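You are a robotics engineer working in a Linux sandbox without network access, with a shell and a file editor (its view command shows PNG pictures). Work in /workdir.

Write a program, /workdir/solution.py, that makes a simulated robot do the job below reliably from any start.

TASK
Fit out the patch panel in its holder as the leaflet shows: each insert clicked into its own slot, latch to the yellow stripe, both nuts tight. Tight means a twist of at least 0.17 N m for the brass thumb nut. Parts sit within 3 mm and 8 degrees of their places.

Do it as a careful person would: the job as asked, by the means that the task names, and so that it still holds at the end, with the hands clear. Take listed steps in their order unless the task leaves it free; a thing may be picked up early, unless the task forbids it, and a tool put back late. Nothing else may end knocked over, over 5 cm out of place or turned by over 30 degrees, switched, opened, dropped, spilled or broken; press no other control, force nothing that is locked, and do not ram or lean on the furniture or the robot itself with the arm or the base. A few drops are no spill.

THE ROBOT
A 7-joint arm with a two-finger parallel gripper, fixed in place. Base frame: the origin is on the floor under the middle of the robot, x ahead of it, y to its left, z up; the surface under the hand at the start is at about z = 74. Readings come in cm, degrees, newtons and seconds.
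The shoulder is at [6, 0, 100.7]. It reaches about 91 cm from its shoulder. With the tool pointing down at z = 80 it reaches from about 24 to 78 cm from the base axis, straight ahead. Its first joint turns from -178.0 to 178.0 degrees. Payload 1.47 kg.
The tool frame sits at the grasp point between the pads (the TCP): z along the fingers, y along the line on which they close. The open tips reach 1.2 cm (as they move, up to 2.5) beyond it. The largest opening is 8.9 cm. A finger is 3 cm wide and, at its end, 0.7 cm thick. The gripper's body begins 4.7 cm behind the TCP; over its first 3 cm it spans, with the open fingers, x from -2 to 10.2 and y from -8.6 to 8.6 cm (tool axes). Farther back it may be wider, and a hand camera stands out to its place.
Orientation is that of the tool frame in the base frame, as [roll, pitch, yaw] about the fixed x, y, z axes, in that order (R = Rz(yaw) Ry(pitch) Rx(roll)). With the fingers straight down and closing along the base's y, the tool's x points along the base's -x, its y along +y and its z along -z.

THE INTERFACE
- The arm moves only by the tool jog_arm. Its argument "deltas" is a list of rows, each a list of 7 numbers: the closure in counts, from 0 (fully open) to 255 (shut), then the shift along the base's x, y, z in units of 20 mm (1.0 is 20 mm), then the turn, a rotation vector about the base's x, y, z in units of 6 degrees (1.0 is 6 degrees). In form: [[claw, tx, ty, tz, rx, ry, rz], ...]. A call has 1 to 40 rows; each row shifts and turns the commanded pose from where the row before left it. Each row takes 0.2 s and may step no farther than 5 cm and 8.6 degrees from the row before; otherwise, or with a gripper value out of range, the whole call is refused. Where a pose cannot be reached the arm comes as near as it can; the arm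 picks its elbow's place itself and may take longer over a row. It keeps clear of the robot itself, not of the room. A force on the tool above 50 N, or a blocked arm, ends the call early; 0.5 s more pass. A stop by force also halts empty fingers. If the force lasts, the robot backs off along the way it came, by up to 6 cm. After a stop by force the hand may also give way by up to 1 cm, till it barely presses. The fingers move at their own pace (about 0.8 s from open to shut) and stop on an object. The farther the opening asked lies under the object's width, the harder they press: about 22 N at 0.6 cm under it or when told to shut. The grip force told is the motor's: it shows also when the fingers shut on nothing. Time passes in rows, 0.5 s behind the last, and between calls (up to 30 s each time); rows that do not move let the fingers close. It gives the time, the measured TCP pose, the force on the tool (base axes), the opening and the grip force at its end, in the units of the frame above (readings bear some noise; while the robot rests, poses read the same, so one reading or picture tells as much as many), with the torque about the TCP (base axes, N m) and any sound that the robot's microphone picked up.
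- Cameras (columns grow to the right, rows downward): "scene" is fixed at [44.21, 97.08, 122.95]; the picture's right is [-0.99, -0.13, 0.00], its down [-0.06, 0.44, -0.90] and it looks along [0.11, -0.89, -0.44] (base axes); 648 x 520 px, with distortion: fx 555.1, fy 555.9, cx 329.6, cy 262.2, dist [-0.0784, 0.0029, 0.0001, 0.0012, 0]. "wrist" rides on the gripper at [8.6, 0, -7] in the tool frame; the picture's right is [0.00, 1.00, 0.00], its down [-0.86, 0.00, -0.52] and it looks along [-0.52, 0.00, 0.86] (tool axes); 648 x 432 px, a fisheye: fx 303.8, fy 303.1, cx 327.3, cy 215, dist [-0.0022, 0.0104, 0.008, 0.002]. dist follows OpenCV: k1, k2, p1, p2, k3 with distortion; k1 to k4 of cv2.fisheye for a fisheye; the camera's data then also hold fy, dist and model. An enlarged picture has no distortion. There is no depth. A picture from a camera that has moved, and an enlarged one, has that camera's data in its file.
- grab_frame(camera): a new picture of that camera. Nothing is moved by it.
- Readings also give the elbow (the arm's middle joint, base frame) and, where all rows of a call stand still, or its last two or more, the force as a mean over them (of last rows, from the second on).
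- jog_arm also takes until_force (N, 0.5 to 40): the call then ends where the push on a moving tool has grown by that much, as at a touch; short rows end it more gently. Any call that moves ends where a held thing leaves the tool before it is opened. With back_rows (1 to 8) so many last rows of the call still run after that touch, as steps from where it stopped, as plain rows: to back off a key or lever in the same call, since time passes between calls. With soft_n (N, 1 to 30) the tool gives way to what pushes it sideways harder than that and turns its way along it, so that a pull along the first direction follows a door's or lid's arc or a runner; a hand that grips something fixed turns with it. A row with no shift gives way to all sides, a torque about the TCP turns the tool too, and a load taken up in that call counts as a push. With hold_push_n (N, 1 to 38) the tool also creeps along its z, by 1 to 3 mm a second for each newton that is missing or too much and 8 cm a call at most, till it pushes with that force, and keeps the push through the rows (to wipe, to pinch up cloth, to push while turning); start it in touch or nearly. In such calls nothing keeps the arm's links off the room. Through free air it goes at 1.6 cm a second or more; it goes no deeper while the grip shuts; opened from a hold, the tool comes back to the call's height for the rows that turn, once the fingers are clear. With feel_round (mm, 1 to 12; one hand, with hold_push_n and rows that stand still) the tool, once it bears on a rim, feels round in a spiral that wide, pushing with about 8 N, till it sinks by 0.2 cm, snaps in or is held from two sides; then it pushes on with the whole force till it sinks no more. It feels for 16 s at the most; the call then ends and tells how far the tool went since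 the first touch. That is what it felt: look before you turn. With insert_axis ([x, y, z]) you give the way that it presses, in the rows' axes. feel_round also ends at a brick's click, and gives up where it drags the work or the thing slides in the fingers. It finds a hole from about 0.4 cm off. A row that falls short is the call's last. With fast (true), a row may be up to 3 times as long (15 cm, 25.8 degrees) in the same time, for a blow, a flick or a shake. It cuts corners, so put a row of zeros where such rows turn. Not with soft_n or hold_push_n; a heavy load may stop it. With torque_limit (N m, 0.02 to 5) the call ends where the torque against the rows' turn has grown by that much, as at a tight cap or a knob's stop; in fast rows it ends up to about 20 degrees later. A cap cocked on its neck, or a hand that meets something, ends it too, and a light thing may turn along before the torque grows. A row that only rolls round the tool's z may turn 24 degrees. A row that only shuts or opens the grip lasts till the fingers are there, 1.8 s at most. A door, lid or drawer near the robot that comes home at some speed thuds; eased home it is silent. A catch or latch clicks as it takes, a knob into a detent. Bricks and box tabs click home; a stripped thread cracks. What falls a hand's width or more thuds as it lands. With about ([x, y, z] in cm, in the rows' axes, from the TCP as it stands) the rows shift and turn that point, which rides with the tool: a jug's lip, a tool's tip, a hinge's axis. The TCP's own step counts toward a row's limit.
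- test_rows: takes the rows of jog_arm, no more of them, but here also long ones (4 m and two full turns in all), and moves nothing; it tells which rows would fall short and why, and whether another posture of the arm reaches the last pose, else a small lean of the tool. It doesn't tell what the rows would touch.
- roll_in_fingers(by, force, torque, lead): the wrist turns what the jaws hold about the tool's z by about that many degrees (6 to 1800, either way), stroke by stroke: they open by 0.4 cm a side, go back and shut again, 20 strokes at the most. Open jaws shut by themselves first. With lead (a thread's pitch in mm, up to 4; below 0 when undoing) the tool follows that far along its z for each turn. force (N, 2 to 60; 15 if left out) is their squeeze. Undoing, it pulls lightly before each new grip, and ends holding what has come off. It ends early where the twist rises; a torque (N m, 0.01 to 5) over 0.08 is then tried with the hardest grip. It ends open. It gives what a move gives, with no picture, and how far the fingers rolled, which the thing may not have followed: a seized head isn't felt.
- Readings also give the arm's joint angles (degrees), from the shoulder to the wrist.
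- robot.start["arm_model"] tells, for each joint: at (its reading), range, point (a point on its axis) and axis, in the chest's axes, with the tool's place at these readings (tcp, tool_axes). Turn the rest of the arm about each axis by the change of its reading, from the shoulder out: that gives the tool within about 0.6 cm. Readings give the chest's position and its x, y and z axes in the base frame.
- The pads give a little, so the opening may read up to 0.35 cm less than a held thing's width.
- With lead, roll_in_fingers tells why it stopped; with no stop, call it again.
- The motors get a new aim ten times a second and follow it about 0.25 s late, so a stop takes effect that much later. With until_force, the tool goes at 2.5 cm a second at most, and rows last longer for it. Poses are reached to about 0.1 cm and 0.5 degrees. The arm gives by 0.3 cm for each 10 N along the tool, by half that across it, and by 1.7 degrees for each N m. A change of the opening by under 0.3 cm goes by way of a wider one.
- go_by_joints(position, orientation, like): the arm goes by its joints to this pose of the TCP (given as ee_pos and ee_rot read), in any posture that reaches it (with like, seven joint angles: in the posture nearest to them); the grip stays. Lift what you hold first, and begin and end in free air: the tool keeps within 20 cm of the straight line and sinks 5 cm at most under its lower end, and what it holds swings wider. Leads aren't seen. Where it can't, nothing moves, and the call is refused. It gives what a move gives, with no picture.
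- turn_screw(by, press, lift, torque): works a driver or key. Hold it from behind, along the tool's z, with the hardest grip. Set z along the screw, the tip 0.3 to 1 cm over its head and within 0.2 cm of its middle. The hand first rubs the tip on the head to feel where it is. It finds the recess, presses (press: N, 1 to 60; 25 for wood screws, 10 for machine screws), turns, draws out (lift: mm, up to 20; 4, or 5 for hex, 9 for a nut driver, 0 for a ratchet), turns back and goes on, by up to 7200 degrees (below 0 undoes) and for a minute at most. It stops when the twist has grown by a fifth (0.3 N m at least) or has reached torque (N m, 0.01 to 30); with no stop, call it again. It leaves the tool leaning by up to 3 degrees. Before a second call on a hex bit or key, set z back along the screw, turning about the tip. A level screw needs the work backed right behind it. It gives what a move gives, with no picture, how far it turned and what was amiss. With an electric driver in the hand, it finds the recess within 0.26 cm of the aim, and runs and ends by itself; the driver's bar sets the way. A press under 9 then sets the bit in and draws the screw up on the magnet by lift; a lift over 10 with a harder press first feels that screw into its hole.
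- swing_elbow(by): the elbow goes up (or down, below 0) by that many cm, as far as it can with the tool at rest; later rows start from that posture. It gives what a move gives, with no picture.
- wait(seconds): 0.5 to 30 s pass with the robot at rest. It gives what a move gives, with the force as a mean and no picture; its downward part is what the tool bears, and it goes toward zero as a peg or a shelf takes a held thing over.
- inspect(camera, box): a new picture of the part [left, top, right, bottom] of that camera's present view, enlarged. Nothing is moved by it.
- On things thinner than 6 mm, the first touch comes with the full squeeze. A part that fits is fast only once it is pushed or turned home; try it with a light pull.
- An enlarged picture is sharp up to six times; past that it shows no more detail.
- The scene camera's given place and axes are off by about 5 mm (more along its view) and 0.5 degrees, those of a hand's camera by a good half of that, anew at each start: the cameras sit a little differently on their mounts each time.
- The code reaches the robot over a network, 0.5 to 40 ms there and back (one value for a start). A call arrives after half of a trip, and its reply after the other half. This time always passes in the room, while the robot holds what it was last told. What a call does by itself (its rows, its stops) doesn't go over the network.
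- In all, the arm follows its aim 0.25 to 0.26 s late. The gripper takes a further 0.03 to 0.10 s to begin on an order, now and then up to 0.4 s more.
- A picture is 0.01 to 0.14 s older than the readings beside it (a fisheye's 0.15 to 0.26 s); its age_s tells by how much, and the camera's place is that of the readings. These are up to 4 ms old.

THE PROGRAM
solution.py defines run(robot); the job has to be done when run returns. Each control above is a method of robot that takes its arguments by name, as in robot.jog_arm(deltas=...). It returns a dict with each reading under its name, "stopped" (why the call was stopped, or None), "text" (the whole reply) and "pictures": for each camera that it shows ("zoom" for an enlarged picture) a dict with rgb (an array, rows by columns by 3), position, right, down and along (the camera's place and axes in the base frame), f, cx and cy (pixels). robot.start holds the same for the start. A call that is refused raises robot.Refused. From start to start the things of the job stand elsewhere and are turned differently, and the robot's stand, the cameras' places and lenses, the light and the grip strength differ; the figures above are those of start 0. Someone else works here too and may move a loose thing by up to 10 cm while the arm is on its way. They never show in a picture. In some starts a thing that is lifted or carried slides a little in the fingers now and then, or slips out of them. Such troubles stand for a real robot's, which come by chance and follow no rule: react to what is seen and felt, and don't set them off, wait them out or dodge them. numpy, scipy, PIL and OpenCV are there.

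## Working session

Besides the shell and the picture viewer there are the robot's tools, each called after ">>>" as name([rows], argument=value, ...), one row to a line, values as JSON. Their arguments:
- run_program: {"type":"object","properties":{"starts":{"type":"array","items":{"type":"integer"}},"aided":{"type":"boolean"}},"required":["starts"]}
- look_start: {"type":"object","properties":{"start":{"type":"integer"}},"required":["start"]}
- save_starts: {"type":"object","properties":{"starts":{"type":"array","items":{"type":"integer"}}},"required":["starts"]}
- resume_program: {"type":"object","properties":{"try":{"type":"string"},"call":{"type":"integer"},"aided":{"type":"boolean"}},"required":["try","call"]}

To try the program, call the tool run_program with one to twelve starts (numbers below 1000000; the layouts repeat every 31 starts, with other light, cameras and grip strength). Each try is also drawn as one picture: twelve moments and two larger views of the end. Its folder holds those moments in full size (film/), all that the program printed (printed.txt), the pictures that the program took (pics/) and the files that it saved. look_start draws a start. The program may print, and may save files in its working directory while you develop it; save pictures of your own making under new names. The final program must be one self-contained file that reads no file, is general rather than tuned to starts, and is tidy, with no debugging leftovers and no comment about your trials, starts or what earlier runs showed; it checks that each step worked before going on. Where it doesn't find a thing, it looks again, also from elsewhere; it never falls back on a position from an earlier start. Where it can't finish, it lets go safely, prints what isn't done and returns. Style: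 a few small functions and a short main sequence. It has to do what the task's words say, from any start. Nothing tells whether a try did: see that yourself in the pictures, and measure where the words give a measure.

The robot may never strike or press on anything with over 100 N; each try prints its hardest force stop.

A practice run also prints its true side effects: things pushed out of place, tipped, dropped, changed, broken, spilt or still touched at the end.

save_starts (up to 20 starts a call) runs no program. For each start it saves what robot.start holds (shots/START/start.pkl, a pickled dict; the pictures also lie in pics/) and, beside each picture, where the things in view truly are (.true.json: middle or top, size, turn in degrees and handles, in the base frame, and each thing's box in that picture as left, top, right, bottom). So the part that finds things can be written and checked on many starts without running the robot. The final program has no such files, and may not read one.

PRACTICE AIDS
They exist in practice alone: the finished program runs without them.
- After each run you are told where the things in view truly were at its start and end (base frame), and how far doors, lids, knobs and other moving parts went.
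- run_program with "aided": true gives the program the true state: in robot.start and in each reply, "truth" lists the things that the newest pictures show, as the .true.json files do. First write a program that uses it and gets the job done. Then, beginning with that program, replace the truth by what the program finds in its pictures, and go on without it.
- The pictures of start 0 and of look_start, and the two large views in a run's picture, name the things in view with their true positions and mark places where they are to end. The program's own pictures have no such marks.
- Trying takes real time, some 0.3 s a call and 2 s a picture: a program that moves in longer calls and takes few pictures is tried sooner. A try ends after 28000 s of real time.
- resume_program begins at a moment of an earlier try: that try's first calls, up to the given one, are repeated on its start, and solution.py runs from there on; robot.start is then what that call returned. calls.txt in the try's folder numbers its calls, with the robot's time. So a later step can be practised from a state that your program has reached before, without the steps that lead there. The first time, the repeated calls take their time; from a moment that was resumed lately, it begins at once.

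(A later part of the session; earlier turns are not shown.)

```bash
cd /workdir && cat > tmp/nutlog.py <<'E'
import sys,re
for r in sys.argv[1:]:
    print('==',r); seq=[]
    for l in open(f'runs/{r}/calls.log'):
        m=re.match(r'(\d+) (\S+) jog_arm rows=(\d+) (\{.*?\}) pos=\[(.*?)\] rot=\[(.*?)\] F=\[(.*?)\] Tz=\[(.*?)\] w=(\S+) J7=(\S+) (.*)',l)
        if not m: continue
        n,t,rows,o,pos,rot,F,T,w,j,rest=m.groups()
        if 'torque_limit' in o:
            if seq: print('     inch',' '.join(seq)); seq=[]
            print(n,'stroke',pos,'|',rot,'F',F,'Tz',T.split(',')[2],'w',w,'J7',j,rest[:25]); last='s' if 'stopped' in rest else ''
        elif rows=='4' and o=='{}' and 'last' in dir() and last: seq.append('%s/%s'%(T.split(',')[2].strip(),w[2:]))
        elif rows!='4': last=''
    if seq: print('     inch',' '.join(seq))
E
python tmp/nutlog.py 015_start1 015_start8 | cut -c1-170;  python tmp/nutlog.py 015_start2 015_start23 | grep -a -B1 inch | cut -c1-170
```

```text
== 015_start1
346 stroke 72.5, 22.39, 84.08 | -179.6, -0.5, -102.4 F -0.7, -0.1, 1.8 Tz  0.0 w 2.33 J7 114.9  
351 stroke 72.47, 22.33, 83.97 | -179.9, -0.5, -99.6 F -1.8, -2.2, 3.2 Tz  0.02 w 2.33 J7 112.6  
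358 stroke 72.44, 22.34, 83.88 | -179.8, -0.4, -99.5 F 0.4, 2.1, 0.8 Tz  0.0 w 2.39 J7 112.5  
363 stroke 72.47, 22.38, 83.78 | -179.9, -0.2, -99.3 F 1.1, 1.5, 0.3 Tz  -0.02 w 2.4 J7 112.5  
369 stroke 72.52, 22.37, 83.69 | -179.7, 0.0, -99.0 F -0.6, 0.3, 0.2 Tz  -0.02 w 2.36 J7 112.2  
377 stroke 72.44, 22.29, 83.64 | -179.2, 0.1, -98.8 F 1.0, -0.6, -0.5 Tz  0.0 w 2.35 J7 111.7  
385 stroke 72.42, 22.26, 83.47 | -179.3, -0.2, -98.4 F 0.1, 1.3, 0.5 Tz  0.03 w 2.38 J7 111.4  
391 stroke 72.46, 22.27, 83.46 | -178.8, 0.1, -98.4 F 0.5, -0.1, 0.1 Tz  0.03 w 2.4 J7 111.2  
397 stroke 72.38, 22.31, 83.48 | -179.0, -0.3, -98.3 F 0.5, 0.4, -1.4 Tz  -0.03 w 2.36 J7 111.5  
405 stroke 72.37, 22.31, 83.49 | 179.3, -0.2, 50.7 F 1.1, 0.2, -1.0 Tz  -0.06 w 2.33 J7 -29.0  stopped in row 6: the to
     inch 0.08/33 0.14/33 0.1/33 0.12/33 0.14/38 0.12/38 0.19/38 0.14/38 0.06/38 0.11/38 0.05/34 0.06/34
425 stroke 72.39, 22.32, 83.48 | 179.8, 1.0, 144.0 F -0.4, 1.2, -0.2 Tz  0.02 w 2.33 J7 -117.0  stopped in row 2: the to
     inch 0.07/33 0.07/33 0.05/33 0.1/33 0.16/33 0.22/37 0.13/37 0.14/37 0.13/4 0.14/4 0.08/4 0.07/37
471 stroke 72.37, -0.33, 83.81 | -179.1, 0.3, -118.7 F 2.7, 2.6, 1.1 Tz  0.04 w 2.3 J7 109.3  
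479 stroke 72.5, -0.26, 83.76 | -178.9, 0.4, -116.4 F -0.9, -1.0, 0.8 Tz  0.0 w 2.36 J7 107.2  
487 stroke 72.51, -0.22, 83.72 | -179.1, 0.5, -116.3 F 0.3, 0.3, 0.6 Tz  -0.01 w 2.41 J7 107.1  
495 stroke 72.53, -0.23, 83.64 | -178.8, 0.1, -116.8 F -1.4, -2.0, 0.7 Tz  0.0 w 2.35 J7 107.8  
500 stroke 72.56, -0.23, 83.57 | -179.3, 0.2, -116.2 F -0.5, -0.8, -0.8 Tz  -0.03 w 2.34 J7 107.2  
508 stroke 72.51, -0.3, 83.45 | -178.9, 0.5, -116.6 F -1.3, -2.8, -0.3 Tz  0.01 w 2.35 J7 107.3  
516 stroke 72.52, -0.21, 83.38 | -178.8, 1.1, -116.5 F 0.9, 2.9, -0.2 Tz  0.02 w 2.42 J7 106.9  
524 stroke 72.46, -0.32, 83.41 | -178.7, 0.2, -116.7 F -1.8, -2.9, 0.4 Tz  0.04 w 2.31 J7 107.5  
530 stroke 72.38, -0.25, 83.32 | -178.4, 1.2, -116.5 F 0.9, 2.6, -0.5 Tz  0.0 w 2.32 J7 106.7  
538 stroke 72.42, -0.3, 83.32 | -180.0, -1.8, 16.0 F 0.6, -0.2, 0.2 Tz  0.0 w 2.35 J7 -15.4  stopped in row 6: the to
     inch -0.02/35 0.01/35 -0.04/35 -0.04/35 -0.02/35 0.06/35 -0.05/35 -0.01/35 0.02/35 0.05/35 0.02/35 0.05/35
556 stroke 72.4, -0.34, 83.34 | 178.3, 0.4, 104.8 F 0.5, -0.5, 0.0 Tz  0.01 w 2.31 J7 -97.0  stopped in row 3: the to
     inch 0.21/36 0.13/36 0.12/42 0.07/42 0.01/42 0.08/36 0.01/36 -0.03/36 0.12/3 0.18/3 0.2/37 0.13/37
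== 015_start8
427 stroke 67.55, 12.31, 84.1 | 179.9, -0.1, -136.7 F 0.2, 0.1, 0.1 Tz  -0.01 w 2.32 J7 116.1  
434 stroke 67.42, 12.36, 83.99 | 179.6, -0.1, -135.7 F 0.6, 0.1, 0.2 Tz  -0.04 w 2.32 J7 115.3  
442 stroke 67.46, 12.32, 83.92 | 180.0, 0.1, -136.5 F 2.1, 1.6, 0.4 Tz  0.02 w 2.31 J7 115.8  
450 stroke 67.53, 12.34, 83.94 | 179.8, -0.5, -136.7 F -0.9, 0.9, 0.3 Tz  -0.05 w 2.34 J7 116.4  
455 stroke 67.56, 12.33, 83.77 | -180.0, 0.1, -136.7 F 0.6, 0.3, 0.0 Tz  -0.01 w 2.31 J7 116.0  
463 stroke 67.51, 12.33, 83.69 | -179.6, -0.4, -137.0 F 0.3, 0.2, 2.6 Tz  -0.05 w 2.33 J7 116.4  
471 stroke 67.52, 12.29, 83.61 | 179.9, -0.1, -136.8 F 0.9, 0.3, -0.3 Tz  -0.02 w 2.3 J7 116.0  
478 stroke 67.49, 12.31, 83.55 | -179.5, 0.1, -137.0 F 0.9, 1.8, 1.5 Tz  0.0 w 2.31 J7 115.9  
485 stroke 67.5, 12.36, 83.51 | -179.4, -0.3, -137.1 F 0.4, 2.4, 0.3 Tz  -0.04 w 2.33 J7 116.3  
491 stroke 67.46, 12.32, 83.45 | 179.7, 0.0, 59.0 F 0.2, -0.1, 0.1 Tz  -0.07 w 2.33 J7 -74.4  stopped in row 4: the to
     inch 0.05/33 0.04/33 0.13/33 0.12/35 0.16/35 0.11/35 0.14/37 0.09/37 0.04/37 0.06/35 0.05/35 0.09/31
511 stroke 67.44, 12.28, 83.44 | 179.9, 0.5, 108.4 F -0.3, -0.4, -0.3 Tz  -0.05 w 2.31 J7 -120.9  stopped in row 2: the to
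     inch 0.17/35 0.13/35 0.07/35 0.13/41 0.08/41 0.07/41 0.05/34 -0.01/34 0.04/32 0.13/32 0.1/32 0.18/34
528 stroke 67.47, 12.42, 83.44 | 179.8, 0.2, 107.5 F 0.6, -1.5, 0.5 Tz  0.01 w 2.34 J7 -120.7  stopped in row 2: the to
     inch 0.25/34
555 stroke 67.42, -10.32, 84.25 | 179.5, 0.1, -169.0 F 2.3, 0.2, 1.0 Tz  -0.04 w 2.33 J7 124.3  
560 stroke 67.46, -10.31, 84.22 | 179.5, 0.5, -169.1 F 2.3, 1.2, 2.6 Tz  -0.03 w 2.31 J7 124.3  
568 stroke 67.54, -10.34, 84.15 | 179.6, -0.1, -169.4 F -0.3, 0.5, 2.3 Tz  -0.03 w 2.39 J7 125.0  
576 stroke 67.5, -10.3, 84.06 | 179.8, -0.5, -168.9 F 0.3, -0.5, 2.0 Tz  -0.04 w 2.33 J7 124.7  
584 stroke 67.52, -10.33, 83.94 | 179.7, -0.9, -168.5 F 0.2, -0.1, 1.6 Tz  -0.01 w 2.33 J7 124.5  
589 stroke 67.48, -10.28, 83.88 | 179.6, -0.4, -168.7 F 2.6, -1.1, 2.5 Tz  0.01 w 2.37 J7 124.4  
597 stroke 67.54, -10.3, 83.85 | 179.6, -0.7, -168.8 F 0.9, 0.1, 1.1 Tz  -0.02 w 2.39 J7 124.7  
605 stroke 67.5, -10.3, 83.82 | 179.7, -0.4, -168.5 F 0.1, 0.9, -1.3 Tz  0.04 w 2.35 J7 124.2  
611 stroke 67.5, -10.35, 83.72 | 179.8, -0.1, -148.7 F -0.3, -0.4, 0.5 Tz  -0.09 w 2.32 J7 104.3  stopped in row 12: the t
     inch 0.08/32 0.12/32 0.13/32 0.13/32 0.11/38 0.2/38 0.12/38 0.13/42 0.08/42 0.11/42 0.06/42 0.09/36
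448 stroke 67.39, 22.29, 83.47 | -179.9, -1.5, 11.3 F -0.9, 0.7, 0.1 Tz  -0.11 w 2.33 J7 22.0  stopped in row 8: the to
     inch 0.15/33 0.11/33 0.09/35 0.05/35 0.08/35 0.1/39 0.09/39 0.08/39 0.01/35 0.03/35 0.02/31 0.14/31
468 stroke 67.3, 22.35, 83.49 | 179.5, 1.3, 155.5 F 0.6, 0.5, -0.4 Tz  -0.05 w 2.32 J7 -113.1  stopped in row 2: the to
     inch 0.1/32 0.17/37 0.17/37 0.09/37 0.11/42 0.11/42 0.13/42 0.03/34 -0.05/34 0.08/31 0.09/31 0.14/31
487 stroke 67.44, 22.3, 83.64 | 179.5, 1.1, 145.5 F 0.8, -0.1, 0.1 Tz  0.0 w 2.36 J7 -103.8  stopped in row 3: the to
     inch 0.15/36 0.08/41 0.08/41 0.04/41 0.05/35 0.02/35 -0.04/33 0.09/33 0.11/33 0.15/35 0.13/35 0.11/41
--
451 stroke 62.51, 32.38, 83.74 | 179.9, -0.6, -1.3 F -0.8, -0.7, 0.1 Tz  -0.15 w 2.32 J7 23.7  stopped in row 8: the to
     inch 0.08/32 0.1/32 0.1/32 0.12/37 0.19/37 0.09/42 0.09/42 0.1/42 0.09/42 0.06/35 0.03/35 0.03/35
468 stroke 62.5, 32.36, 83.75 | -179.9, 0.2, 138.1 F -1.2, -1.0, 0.2 Tz  -0.01 w 2.35 J7 -104.9  stopped in row 2: the to
     inch 0.13/35 0.13/37 0.11/37 0.12/36 0.09/36 0.11/36 0.07/36 0.02/35 0.03/35 0.07/31 0.12/31 0.12/38
488 stroke 62.4, 32.35, 83.7 | -179.9, -0.1, 154.8 F -1.7, 0.1, 1.2 Tz  -0.1 w 2.36 J7 -120.4  stopped in row 2: the to
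     inch -0.02/32 0.1/32 0.13/32 0.1/32 0.16/32 0.15/34 0.14/34 0.11/4 0.08/4 0.1/4 0.05/4 0.05/37
--
591 stroke 62.53, 9.57, 83.53 | -179.6, 0.3, -56.4 F 0.1, -0.2, 0.9 Tz  -0.06 w 2.32 J7 56.8  stopped in row 10: the t
     inch 0.13/32 0.17/32 0.16/32 0.13/32 0.14/37 0.15/37 0.12/39 0.05/39 0.11/39 0.04/32 0.06/32 0.1/32
611 stroke 62.51, 9.52, 83.5 | 179.8, -0.7, 111.0 F -0.6, -1.0, -0.5 Tz  0.01 w 2.33 J7 -98.8  stopped in row 2: the to
     inch 0.15/36 0.08/36 0.1/4 0.12/4 0.07/4 0.09/37 0.0/37 0.07/37 0.11/31 0.17/31 0.14/34 0.15/34
629 stroke 62.54, 9.48, 83.52 | 179.4, -0.2, 134.7 F -0.4, -1.2, 0.7 Tz  -0.01 w 2.34 J7 -120.1  stopped in row 2: the to
     inch 0.1/34 0.1/41 0.09/41 0.07/41 0.06/35 0.01/35 0.11/31 0.13/31 0.15/31 0.11/36 0.14/36 0.13/4
```

```bash
cd /workdir && ls runs; for r in runs/01[01]_*; do echo == $r; wc -l $r/printed.txt; done; sed -n '/^def run/,$p' runs/011*/solution.py | head -60; cut -c1-200 runs/011*/printed.txt | head -70
```

```text
002_start1
004_start1
005_start1
006_start1
007_start1
008_start1
009_start1
010_start1
011_start1
012_start25
012_start6
013_start25
013_start6
014_start1
014_start12
014_start13
014_start17
014_start19
014_start2
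014_start23
014_start26
014_start27
014_start29
014_start4
014_start8
015_start1
015_start2
015_start23
015_start8
== runs/010_start1
64 runs/010_start1/printed.txt
== runs/011_start1
73 runs/011_start1/printed.txt
def run(robot):
    a=Arm(robot)
    t0=time.time()
    robot.grab_frame(camera='wrist')
    def s(t): 
        r=a.r; n=[(x['centre'],x['yaw']) for x in r['truth'] if 'nut' in x['name'] and x['centre'][2]>78]
        print(t,r['time_s'],r['ee_pos'],r['ee_rot'][2],'w',r['width'],r['gripper_force'],'T',r['ft_torque'][2],n,(r['stopped'] or '')[:50],r.get('heard',''),r.get('fingers rolled',''))
    def turn(deg,n,t,dz=0,**k):
        a.r=robot.jog_arm(deltas=[[a.claw,0,0,dz/2/n,0,0,deg/n/6]]*n,**k); s(t)
    a.claw=155; turn(0,1,'open'); turn(120,6,'back',dz=0.08); a.claw=255; turn(0,1,'close')
    for i in range(40):
        turn(-3,1,'inch')
    for k in range(3):
        a.r=robot.roll_in_fingers(by=120,torque=0.3,force=60); s('roll')
    a.claw=255; turn(0,1,'close')
    for i in range(25):
        turn(3,1,'undo')
    print(time.time()-t0)
open 193.2 [72.54, 22.29, 83.5] 15.7 w 3.5 0.0 T 0.02 [([72.5, 22.3, 81.5], -180.0)]   
back 195.2 [72.5, 22.29, 83.53] 135.9 w 3.5 0.0 T 0.02 [([72.5, 22.3, 81.5], -180.0)]   
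close 196.3 [72.51, 22.29, 83.54] 136.0 w 2.33 24.1 T 0.05 [([72.5, 22.3, 81.5], -180.0)]   
inch 197.0 [72.51, 22.29, 83.54] 132.9 w 2.33 23.8 T 0.15 [([72.5, 22.3, 81.5], 178.0)]   
inch 197.9 [72.56, 22.28, 83.54] 130.2 w 2.33 23.8 T 0.24 [([72.6, 22.3, 81.5], 176.0)]   
inch 198.6 [72.57, 22.28, 83.53] 127.2 w 2.33 23.9 T 0.22 [([72.6, 22.3, 81.5], 174.0)]   
inch 199.3 [72.61, 22.31, 83.51] 124.1 w 2.33 24.1 T 0.21 [([72.6, 22.3, 81.5], 172.0)]   
inch 200.0 [72.58, 22.3, 83.49] 121.2 w 2.35 24.5 T 0.23 [([72.6, 22.3, 81.5], 170.0)]   
inch 200.7 [72.58, 22.27, 83.48] 118.0 w 2.35 23.8 T 0.18 [([72.5, 22.3, 81.5], 170.0)]   
inch 202.2 [72.57, 22.25, 83.54] 115.0 w 2.35 23.5 T 0.04 [([72.5, 22.3, 81.6], 169.0)]   
inch 202.9 [72.58, 22.27, 83.55] 112.4 w 2.4 23.6 T 0.11 [([72.6, 22.3, 81.6], 169.0)]   
inch 203.6 [72.58, 22.22, 83.53] 109.0 w 2.4 23.8 T 0.12 [([72.5, 22.3, 81.6], 169.0)]   
inch 204.3 [72.55, 22.31, 83.56] 106.0 w 2.4 23.7 T 0.08 [([72.5, 22.3, 81.6], 169.0)]   
inch 205.1 [72.55, 22.31, 83.57] 102.9 w 2.37 24.1 T 0.06 [([72.5, 22.3, 81.6], 169.0)]   
inch 205.8 [72.55, 22.32, 83.58] 100.0 w 2.37 23.8 T 0.06 [([72.5, 22.3, 81.6], 169.0)]   
inch 206.5 [72.55, 22.3, 83.58] 97.1 w 2.31 23.8 T 0.04 [([72.5, 22.3, 81.6], 169.0)]   
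inch 207.2 [72.53, 22.36, 83.59] 94.0 w 2.31 24.1 T 0.15 [([72.5, 22.3, 81.6], 169.0)]   
inch 207.9 [72.54, 22.4, 83.58] 91.4 w 2.31 23.8 T 0.18 [([72.5, 22.3, 81.6], 169.0)]   
inch 208.6 [72.55, 22.37, 83.56] 88.0 w 2.36 24.2 T 0.23 [([72.5, 22.3, 81.6], 168.0)]   
inch 209.3 [72.56, 22.35, 83.57] 85.1 w 2.36 23.4 T 0.18 [([72.5, 22.3, 81.6], 168.0)]   
inch 210.0 [72.54, 22.38, 83.6] 82.1 w 2.4 23.7 T 0.18 [([72.5, 22.3, 81.7], 168.0)]   
inch 210.8 [72.53, 22.41, 83.54] 79.1 w 2.4 24.0 T 0.13 [([72.5, 22.4, 81.6], 168.0)]   
inch 211.5 [72.55, 22.34, 83.54] 76.2 w 2.4 24.0 T 0.09 [([72.5, 22.3, 81.6], 168.0)]   
inch 212.2 [72.55, 22.34, 83.55] 73.1 w 2.36 24.2 T 0.08 [([72.5, 22.3, 81.6], 168.0)]   
inch 212.9 [72.56, 22.36, 83.59] 69.7 w 2.36 23.9 T 0.06 [([72.5, 22.3, 81.7], 168.0)]   
inch 213.6 [72.57, 22.36, 83.51] 66.9 w 2.36 24.3 T 0.02 [([72.5, 22.4, 81.6], 168.0)]   
inch 214.3 [72.46, 22.35, 83.51] 64.0 w 2.31 23.5 T 0.1 [([72.5, 22.4, 81.6], 168.0)]   
inch 215.0 [72.52, 22.27, 83.58] 61.2 w 2.31 24.2 T 0.11 [([72.5, 22.3, 81.6], 167.0)]   
inch 215.7 [72.52, 22.28, 83.58] 58.3 w 2.37 23.9 T 0.23 [([72.5, 22.3, 81.6], 167.0)]   
inch 216.4 [72.56, 22.31, 83.6] 55.2 w 2.37 24.0 T 0.15 [([72.6, 22.3, 81.7], 167.0)]   
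inch 217.2 [72.59, 22.36, 83.56] 52.4 w 2.37 23.9 T 0.21 [([72.5, 22.3, 81.6], 167.0)]   
inch 217.9 [72.58, 22.36, 83.47] 49.2 w 2.41 24.1 T 0.15 [([72.5, 22.3, 81.5], 167.0)]   
inch 218.7 [72.55, 22.28, 83.55] 45.9 w 2.41 23.5 T 0.12 [([72.5, 22.3, 81.6], 167.0)]   
inch 219.4 [72.55, 22.25, 83.55] 43.1 w 2.41 23.7 T 0.1 [([72.5, 22.3, 81.6], 167.0)]   
inch 220.1 [72.53, 22.26, 83.55] 40.0 w 2.35 24.2 T 0.04 [([72.5, 22.3, 81.6], 167.0)]   
inch 220.8 [72.56, 22.3, 83.57] 37.0 w 2.35 23.7 T 0.03 [([72.5, 22.3, 81.6], 167.0)]   
inch 221.6 [72.56, 22.28, 83.59] 33.8 w 2.32 24.0 T 0.06 [([72.5, 22.3, 81.6], 167.0)]   
inch 222.3 [72.56, 22.28, 83.6] 31.0 w 2.32 23.4 T 0.16 [([72.5, 22.3, 81.6], 166.0)]   
inch 223.0 [72.56, 22.31, 83.59] 28.1 w 2.32 23.8 T 0.2 [([72.5, 22.3, 81.6], 166.0)]   
inch 223.7 [72.57, 22.31, 83.6] 25.4 w 2.37 23.9 T 0.17 [([72.5, 22.3, 81.6], 166.0)]   
inch 224.4 [72.59, 22.3, 83.63] 22.1 w 2.37 23.8 T 0.19 [([72.5, 22.3, 81.7], 166.0)]   
inch 225.2 [72.56, 22.29, 83.64] 19.2 w 2.38 24.1 T 0.21 [([72.5, 22.3, 81.7], 166.0)]   
inch 225.9 [72.56, 22.3, 83.55] 15.9 w 2.38 24.1 T 0.11 [([72.5, 22.3, 81.6], 166.0)]   
roll 235.3 [72.61, 22.21, 83.6] -104.0 w 3.51 0.0 T 0.01 [([72.5, 22.4, 81.5], 165.0)]   120.0
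roll 253.3 [72.45, 22.51, 83.55] -103.9 w 3.7 0.1 T 0.04 [([72.4, 22.3, 81.5], 164.0)]   120.0
roll 270.1 [72.33, 22.32, 83.42] -103.7 w 3.54 0.0 T -0.01 [([72.4, 22.3, 81.5], 164.0)]   120.0
close 271.2 [72.38, 22.3, 83.45] -103.8 w 2.41 24.0 T 0.02 [([72.4, 22.3, 81.5], 164.0)]   
undo 271.9 [72.36, 22.34, 83.45] -101.4 w 2.34 23.6 T -0.06 [([72.4, 22.3, 81.5], 164.0)]   
undo 272.6 [72.38, 22.36, 83.44] -98.0 w 2.34 24.3 T -0.06 [([72.4, 22.3, 81.5], 164.0)]   
undo 273.3 [72.38, 22.32, 83.45] -95.0 w 2.32 23.9 T -0.03 [([72.4, 22.3, 81.5], 164.0)]   
undo 274.0 [72.36, 22.37, 83.45] -92.4 w 2.32 24.1 T -0.14 [([72.4, 22.3, 81.5], 164.0)]   
undo 274.7 [72.39, 22.43, 83.45] -89.2 w 2.32 23.8 T -0.19 [([72.4, 22.3, 81.5], 164.0)]   
undo 275.4 [72.37, 22.38, 83.45] -86.4 w 2.36 23.9 T -0.2 [([72.4, 22.3, 81.5], 165.0)]   
undo 276.2 [72.38, 22.33, 83.46] -83.5 w 2.36 24.1 T -0.19 [([72.4, 22.3, 81.5], 165.0)]   
undo 276.9 [72.38, 22.37, 83.45] -80.1 w 2.36 23.6 T -0.16 [([72.4, 22.3, 81.5], 165.0)]   
undo 277.6 [72.4, 22.34, 83.44] -77.1 w 2.4 24.3 T -0.13 [([72.4, 22.3, 81.5], 165.0)]   
undo 278.3 [72.39, 22.41, 83.45] -74.2 w 2.4 24.3 T -0.1 [([72.4, 22.3, 81.5], 165.0)]   
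undo 279.1 [72.34, 22.45, 83.46] -71.3 w 2.4 24.0 T -0.05 [([72.4, 22.3, 81.5], 166.0)]   
undo 280.0 [72.36, 22.48, 83.43] -68.0 w 2.35 24.2 T -0.04 [([72.4, 22.3, 81.5], 166.0)]   
undo 280.7 [72.39, 22.41, 83.44] -65.0 w 2.35 24.0 T -0.03 [([72.4, 22.3, 81.5], 166.0)]   
undo 281.4 [72.4, 22.38, 83.44] -62.0 w 2.3 23.9 T -0.08 [([72.4, 22.3, 81.5], 166.0)]   
undo 282.1 [72.37, 22.42, 83.44] -59.2 w 2.3 24.5 T -0.12 [([72.4, 22.3, 81.5], 166.0)]   
undo 283.6 [72.37, 22.4, 83.44] -56.1 w 2.3 23.6 T -0.12 [([72.4, 22.3, 81.5], 166.0)]   
undo 284.3 [72.37, 22.38, 83.47] -53.5 w 2.35 23.8 T -0.25 [([72.4, 22.3, 81.5], 167.0)]   
undo 285.0 [72.35, 22.35, 83.48] -50.1 w 2.35 24.7 T -0.18 [([72.4, 22.3, 81.5], 170.0)]   
undo 285.7 [72.35, 22.35, 83.48] -47.3 w 2.35 24.1 T -0.15 [([72.4, 22.3, 81.5], 173.0)]   
undo 286.4 [72.35, 22.35, 83.49] -44.1 w 2.35 23.3 T -0.11 [([72.4, 22.3, 81.5], 176.0)]   
undo 287.1 [72.34, 22.34, 83.49] -41.1 w 2.35 24.2 T -0.1 [([72.4, 22.3, 81.6], 179.0)]   
undo 287.9 [72.34, 22.34, 83.5] -38.3 w 2.35 24.5 T -0.08 [([72.4, 22.3, 81.6], -178.0)]   
undo 288.6 [72.33, 22.35, 83.5] -35.2 w 2.35 23.9 T -0.11 [([72.4, 22.3, 81.6], -175.0)]   
```

```bash
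cd /workdir && tail -32 runs/010_start1/calls.txt | cut -c1-110; head -3 runs/011_start1/calls.txt | cut -c1-150; grep -n "" runs/011_start1/calls.txt | grep -a -m2 -B1 grab_frame | cut -c1-100;  cut -c1-150 runs/010_start1/printed.txt | head -40
```

```text
114 204.9 s jog_arm
115 206.0 s jog_arm
116 206.9 s jog_arm
117 209.8 s jog_arm
118 210.8 s jog_arm
119 211.7 s jog_arm
120 212.8 s jog_arm
121 213.7 s jog_arm
122 216.6 s jog_arm
123 217.3 s jog_arm
124 218.6 s jog_arm
125 219.7 s jog_arm
126 220.4 s jog_arm
127 221.2 s jog_arm
128 221.9 s jog_arm
129 222.6 s jog_arm
130 223.3 s jog_arm
131 224.2 s jog_arm
132 224.9 s jog_arm
133 226.3 s jog_arm
134 227.1 s jog_arm
135 227.8 s jog_arm
136 228.5 s jog_arm
137 229.2 s jog_arm
138 229.9 s jog_arm
139 230.6 s jog_arm
140 231.3 s jog_arm
141 232.1 s jog_arm
142 232.8 s jog_arm
143 233.5 s jog_arm
144 234.2 s jog_arm
145 234.9 s jog_arm
1 2.5 s go_by_joints
2 4.0 s jog_arm
3 4.9 s jog_arm
41:41 49.1 s jog_arm
42:42 49.1 s grab_frame
--
58:58 63.1 s inspect
59:59 63.2 s grab_frame
back 152.7 [72.49, 22.32, 83.92] [179.6, -0.1, 89.6] w 3.56 0.0 F [0.7, -0.2, 0.0] [-0.03, -0.02, -0.01] J7 -65.6 None {}
close 153.8 [72.51, 22.3, 83.92] [179.6, 0.0, 89.6] w 2.33 23.8 F [-0.4, 0.2, 0.0] [-0.03, 0.0, 0.02] J7 -65.6 None {'mean force': [-0.4, 0.06, 0.18]}
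turn 156.7 [72.5, 22.3, 83.87] [179.8, 0.1, -150.5] w 2.33 24.2 F [0.5, 0.6, 0.6] [-0.06, 0.0, 0.03] J7 161.4 None {}
rest 157.8 [72.5, 22.3, 83.87] [179.8, 0.1, -150.5] w 2.33 24.1 F [-0.8, -1.2, -0.1] [0.0, -0.02, -0.01] J7 161.4 None {'mean force': [0.49, -0.09, 0.
open 158.8 [72.5, 22.29, 83.87] [179.8, 0.1, -150.5] w 3.46 0.0 F [0.1, 0.3, -1.0] [0.02, 0.02, 0.0] J7 161.4 None {'mean force': [0.12, 0.03, -0.07]}
back 161.8 [72.47, 22.32, 83.8] [179.6, -0.1, 90.9] w 3.46 0.0 F [-0.3, 0.5, 0.1] [-0.01, -0.02, 0.04] J7 -66.7 None {}
close 162.9 [72.5, 22.32, 83.78] [179.6, -0.1, 90.9] w 2.33 24.3 F [0.9, 0.5, -0.1] [0.02, 0.03, 0.02] J7 -66.8 None {'mean force': [0.33, -0.08, -0.2
turn 165.8 [72.53, 22.26, 83.73] [179.7, 0.1, -149.1] w 2.33 24.5 F [-1.0, -0.7, 3.3] [-0.01, -0.01, -0.01] J7 160.1 None {}
rest 166.9 [72.53, 22.26, 83.73] [179.7, 0.1, -149.1] w 2.33 23.8 F [-0.8, -0.6, 3.0] [0.05, 0.0, 0.0] J7 160.1 None {'mean force': [-0.85, -0.03, 2.7
open 167.8 [72.51, 22.25, 83.59] [179.7, 0.1, -149.1] w 3.43 0.0 F [0.3, 0.6, 0.4] [-0.02, 0.01, -0.02] J7 160.1 None {'mean force': [-0.31, 0.19, 0.6
back 170.9 [72.5, 22.3, 83.64] [179.5, -0.1, 91.0] w 3.43 0.1 F [-0.4, -0.3, -0.6] [-0.02, -0.07, 0.01] J7 -66.8 None {}
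close 171.8 [72.5, 22.29, 83.64] [179.5, -0.1, 91.0] w 2.31 24.3 F [-0.2, 0.7, -1.1] [-0.01, 0.04, 0.01] J7 -66.8 None {'mean force': [0.26, -0.12, 0.
turn 174.7 [72.5, 22.27, 83.58] [179.7, 0.1, -149.0] w 2.31 24.0 F [0.6, 0.8, 0.3] [-0.03, -0.11, -0.03] J7 160.0 None {}
rest 175.8 [72.54, 22.26, 83.58] [179.6, 0.0, -148.8] w 2.31 24.1 F [0.0, 3.0, -0.1] [-0.09, -0.03, 0.0] J7 159.9 None {'mean force': [-0.43, 2.0, 0.2
open 176.7 [72.54, 22.19, 83.54] [179.6, 0.0, -148.8] w 3.46 0.0 F [0.2, -0.1, -0.4] [-0.01, 0.0, 0.01] J7 159.8 None {'mean force': [-0.38, 0.69, 0.1
back 179.8 [72.55, 22.29, 83.48] [179.5, -0.1, 90.9] w 3.46 0.0 F [-0.2, -0.6, -0.3] [0.05, -0.01, 0.03] J7 -66.7 None {}
close 180.7 [72.54, 22.28, 83.5] [179.5, -0.1, 90.9] w 2.3 24.0 F [-1.1, -0.8, 0.5] [-0.03, -0.02, 0.02] J7 -66.7 None {'mean force': [-0.45, -0.15, -
turn 183.6 [72.54, 22.27, 83.43] [179.6, 0.1, -149.4] w 2.3 24.0 F [-0.6, 0.4, 0.0] [0.0, 0.04, 0.01] J7 160.3 None {}
rest 184.7 [72.54, 22.27, 83.43] [179.6, 0.1, -149.3] w 2.3 23.8 F [-1.3, -0.3, 0.3] [0.02, 0.0, -0.03] J7 160.2 None {'mean force': [-0.4, 0.49, 0.03
open 185.6 [72.54, 22.27, 83.43] [179.6, 0.1, -149.3] w 3.49 0.1 F [0.6, -0.9, 0.0] [0.01, 0.0, -0.01] J7 160.2 None {'mean force': [0.21, -0.11, 0.25
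back 188.6 [72.6, 22.37, 83.53] [179.6, -0.2, 91.4] w 3.49 0.1 F [-0.7, -0.1, 0.7] [0.02, 0.02, 0.0] J7 -67.2 None {}
close 189.7 [72.52, 22.32, 83.53] [179.7, -0.2, 90.9] w 2.33 24.2 F [0.1, -0.2, 0.0] [0.02, -0.01, 0.02] J7 -66.8 None {'mean force': [0.05, 0.4, 0.37
turn 191.2 [72.54, 22.3, 83.42] [179.8, 0.1, 14.9] w 2.33 23.9 F [-1.1, -0.1, 0.3] [0.0, -0.01, -0.11] J7 5.0 stopped in row 6: the torque grew by the
rest 192.3 [72.55, 22.3, 83.42] [179.8, 0.1, 15.0] w 2.33 23.3 F [-0.2, 0.0, 0.0] [-0.02, 0.03, -0.03] J7 4.9 None {'mean force': [-0.5, 0.32, -0.01]}
open 193.2 [72.59, 22.3, 83.47] [179.8, 0.1, 15.0] w 3.52 0.1 F [-0.4, 0.2, 0.1] [0.02, -0.01, -0.02] J7 4.9 None {'mean force': [0.0, 0.06, -0.24]}
back 196.1 [72.57, 22.33, 83.56] [179.6, 0.0, 100.0] w 3.52 0.0 F [0.4, 0.3, -0.2] [0.0, 0.01, -0.05] J7 -75.5 None {}
close 197.2 [72.55, 22.32, 83.55] [179.6, 0.1, 100.1] w 2.36 24.2 F [-1.5, 0.3, 0.1] [-0.03, -0.01, 0.05] J7 -75.5 None {'mean force': [-0.63, -0.4, 0
turn 198.0 [72.49, 22.37, 83.47] [179.7, 0.1, 99.0] w 2.31 23.9 F [-1.0, -0.5, -0.3] [0.06, -0.01, -0.04] J7 -74.5 stopped in row 2: the torque grew b
rest 199.1 [72.5, 22.37, 83.47] [179.7, 0.1, 99.0] w 2.31 24.4 F [-0.5, -0.6, -0.1] [0.09, -0.02, 0.01] J7 -74.5 None {'mean force': [-0.06, 0.23, -0.
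open 200.0 [72.5, 22.36, 83.49] [179.6, 0.0, 99.0] w 3.52 0.2 F [-0.4, 0.3, -0.3] [0.02, 0.02, -0.02] J7 -74.5 None {'mean force': [0.08, 0.02, 0.05]}
back 202.9 [72.55, 22.3, 83.55] [179.6, 0.0, 104.3] w 3.52 0.1 F [0.1, -0.8, 0.9] [-0.04, 0.03, 0.03] J7 -79.7 None {}
close 204.1 [72.54, 22.3, 83.54] [179.6, 0.0, 104.3] w 2.38 24.1 F [0.0, -0.3, 1.0] [0.03, -0.03, 0.04] J7 -79.6 None {'mean force': [-0.41, -0.01, 0.
turn 204.9 [72.52, 22.26, 83.47] [179.7, 0.1, 97.0] w 2.33 24.0 F [-0.5, -0.6, 0.4] [0.07, 0.01, -0.07] J7 -72.7 stopped in row 2: the torque grew by 
rest 206.0 [72.52, 22.27, 83.47] [179.7, 0.1, 97.1] w 2.33 23.8 F [0.2, -0.8, -0.4] [-0.09, 0.02, 0.0] J7 -72.8 None {'mean force': [-0.61, -0.79, 0.0
open 206.9 [72.55, 22.3, 83.53] [179.7, 0.1, 97.1] w 3.55 0.1 F [0.1, -0.7, -0.1] [-0.03, 0.0, -0.02] J7 -72.8 None {'mean force': [0.05, -0.26, -0.48
back 209.8 [72.57, 22.31, 83.5] [179.7, 0.1, 104.2] w 3.55 0.0 F [0.1, -0.3, 0.4] [-0.01, -0.02, -0.01] J7 -79.5 None {}
close 210.8 [72.56, 22.31, 83.48] [179.8, 0.1, 104.1] w 2.38 23.9 F [0.1, -0.6, -0.3] [0.03, 0.01, 0.03] J7 -79.5 None {'mean force': [0.03, 0.29, 0.0
turn 211.7 [72.53, 22.31, 83.45] [179.9, 0.1, 94.3] w 2.33 23.8 F [-0.1, -0.6, 0.1] [0.04, 0.07, -0.1] J7 -70.2 stopped in row 2: the torque grew by t
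rest 212.8 [72.52, 22.31, 83.45] [179.9, 0.1, 94.3] w 2.33 24.4 F [0.2, 0.0, -0.2] [-0.05, 0.03, -0.03] J7 -70.3 None {'mean force': [-0.23, -0.33, -0
open 213.7 [72.53, 22.32, 83.45] [179.9, 0.1, 94.3] w 3.51 0.0 F [0.0, 0.0, -0.7] [0.02, 0.0, -0.01] J7 -70.3 None {'mean force': [-0.08, 0.19, -0.2]}
```

```bash
cd /workdir && grep -a " 189.7 s" runs/010_start1/calls.txt; cat > solution.py <<'E'
import numpy as np, time
def run(robot):
    S={'claw':255}
    robot.grab_frame(camera='wrist')
    def s(t,r):
        n=[x['yaw'] for x in r['truth'] if 'nut' in x['name'] and x['centre'][2]>78]
        S['r']=r
        if t: print(t,r['ee_pos'][2],r['ee_rot'][2],'w',r['width'],r['gripper_force'],'T',r['ft_torque'][2],n,(r['stopped'] or '')[:17],r.get('heard',''))
    def turn(deg,n,t,dz=0,**k):
        s(t,robot.jog_arm(deltas=[[S['claw'],0,0,dz/2/n,0,0,deg/n/6]]*n,**k))
    def regrip(claw):
        S['claw']=155; turn(0,1,''); back=(140-S['r']['ee_rot'][2]+180)%360-180
        turn(back,int(abs(back)/20)+1,'',dz=83.52-S['r']['ee_pos'][2]); S['claw']=claw; turn(0,1,'')
    turn(-240,11,'fast',torque_limit=.12)
    for claw,step in ((255,3),(199,3),(255,1.5)):
        for lim in (.12,.16,.18,.2,.22,.25,.28,.32):
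            regrip(claw); turn(-step*(24 if step>2 else 40),24 if step>2 else 40,'c%d s%.1f lim %.2f'%(claw,step,lim),torque_limit=lim)
            if not S['r']['stopped']: break
        regrip(255); turn(-25,2,''); turn(110,20,'undo'); regrip(255); turn(-120,6,'fast',torque_limit=.12)
E
```

```text
103 189.7 s jog_arm
```

>>> resume_program(try="010_start1", call=103, aided=true)

```text
start 1: the program ran to its end; ended at 356 s after 101 calls; force stops 0; side effects: panel nut is still touched; picture: runs/016_start1/film.png
truly, at the start (base frame, cm): cable bar middle [53.7, 15.7, 74.5], turned 9.0 degrees; long spacer middle [57.1, 37.0, 75.8], turned -138.0 degrees; long spacer middle [64.0, -7.2, 75.8], turned -107.0 degrees; blue keystone jack middle [80.4, 22.1, 75.6], turned 165.0 degrees; yellow keystone jack middle [50.5, 6.3, 75.6], turned -64.0 degrees; blank insert middle [80.0, 14.5, 75.2], turned -41.0 degrees; red keystone jack middle [76.9, 37.1, 75.6], turned 110.0 degrees; green keystone jack middle [65.0, 3.5, 75.6], turned 117.0 degrees; white keystone jack middle [80.5, 8.4, 75.6], turned 161.0 degrees; blank insert middle [64.5, 24.7, 75.2], turned -94.0 degrees; orange keystone jack middle [62.7, 9.1, 75.6], turned 30.0 degrees; brass thumb nut middle [66.5, 32.5, 74.7], turned -169.0 degrees; brass thumb nut middle [82.0, -6.3, 74.7], turned 70.0 degrees; patch panel middle [72.5, 11.0, 78.6], turned -90.0 degrees
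truly, at the end (base frame, cm): cable bar middle [72.4, 11.1, 80.3], turned 90.0 degrees; long spacer middle [72.4, 22.4, 78.0], turned -139.0 degrees; long spacer middle [72.5, -0.2, 78.0], turned -109.0 degrees; blue keystone jack middle [80.4, 22.1, 75.6], turned 165.0 degrees; yellow keystone jack middle [50.5, 6.3, 75.6], turned -64.0 degrees; blank insert middle [80.0, 14.5, 75.2], turned -41.0 degrees; red keystone jack middle [76.9, 37.1, 75.6], turned 110.0 degrees; green keystone jack middle [65.0, 3.5, 75.6], turned 117.0 degrees; white keystone jack middle [80.5, 8.4, 75.6], turned 161.0 degrees; blank insert middle [64.5, 24.7, 75.2], turned -94.0 degrees; orange keystone jack middle [62.7, 9.1, 75.6], turned 30.0 degrees; brass thumb nut middle [72.4, 22.4, 81.5], turned -165.0 degrees; brass thumb nut middle [82.0, -6.3, 74.7], turned 70.0 degrees; patch panel middle [72.4, 11.1, 78.6], turned -90.0 degrees; patch panel leaflet middle [96.8, 14.3, 87.3], turned -87.0 degrees; grey washing basket middle [58.0, 62.4, 76.0], turned -90.0 degrees
fast 83.45 10.0 w 2.32 23.8 T -0.11 [174.0] stopped in row 6: 
c255 s3.0 lim 0.12 83.5 129.8 w 2.3 23.8 T -0.11 [174.0] stopped in row 5: 
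c255 s3.0 lim 0.16 83.44 128.8 w 2.31 23.8 T -0.09 [174.0] stopped in row 5: 
c255 s3.0 lim 0.18 83.51 125.9 w 2.31 24.4 T -0.06 [173.0] stopped in row 6: 
c255 s3.0 lim 0.20 83.5 126.5 w 2.32 24.6 T -0.15 [173.0] stopped in row 6: 
c255 s3.0 lim 0.22 83.61 125.5 w 2.3 23.8 T -0.07 [172.0] stopped in row 6: 
c255 s3.0 lim 0.25 83.44 122.3 w 2.37 24.1 T -0.05 [172.0] stopped in row 7: 
c255 s3.0 lim 0.28 83.45 120.0 w 2.37 23.7 T -0.03 [170.0] stopped in row 8: 
c255 s3.0 lim 0.32 83.58 68.3 w 2.36 23.7 T -0.03 [168.0]  
undo 83.52 -143.8 w 2.32 23.7 T 0.0 [-101.0]  
fast 83.44 60.2 w 2.31 24.1 T 0.0 [-165.0] stopped in row 6: 
c199 s3.0 lim 0.12 83.47 109.9 w 2.3 10.3 T -0.08 [-176.0] stopped in row 12 
c199 s3.0 lim 0.16 83.48 68.2 w 2.37 9.9 T 0.07 [-178.0]  
undo 83.49 -144.0 w 2.34 24.2 T -0.02 [-101.0]  
fast 83.43 41.0 w 2.32 23.9 T -0.13 [176.0] stopped in row 6: 
c255 s1.5 lim 0.12 83.49 132.2 w 2.33 23.4 T 0.01 [175.0] stopped in row 6: 
c255 s1.5 lim 0.16 83.54 129.4 w 2.34 23.5 T -0.06 [175.0] stopped in row 8: 
c255 s1.5 lim 0.18 83.49 128.8 w 2.31 24.4 T -0.03 [175.0] stopped in row 9: 
c255 s1.5 lim 0.20 83.5 127.9 w 2.33 23.8 T -0.11 [174.0] stopped in row 9: 
c255 s1.5 lim 0.22 83.45 125.8 w 2.33 23.9 T -0.03 [173.0] stopped in row 11 
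c255 s1.5 lim 0.25 83.46 124.1 w 2.33 23.6 T -0.07 [172.0] stopped in row 12 
c255 s1.5 lim 0.28 83.45 121.9 w 2.36 23.9 T -0.04 [171.0] stopped in row 13 
c255 s1.5 lim 0.32 83.44 80.3 w 2.4 23.5 T 0.19 [167.0]  
undo 83.51 -144.5 w 2.32 23.7 T -0.05 [-102.0]  
fast 83.48 62.2 w 2.34 23.4 T 0.0 [-165.0] stopped in row 6:
```

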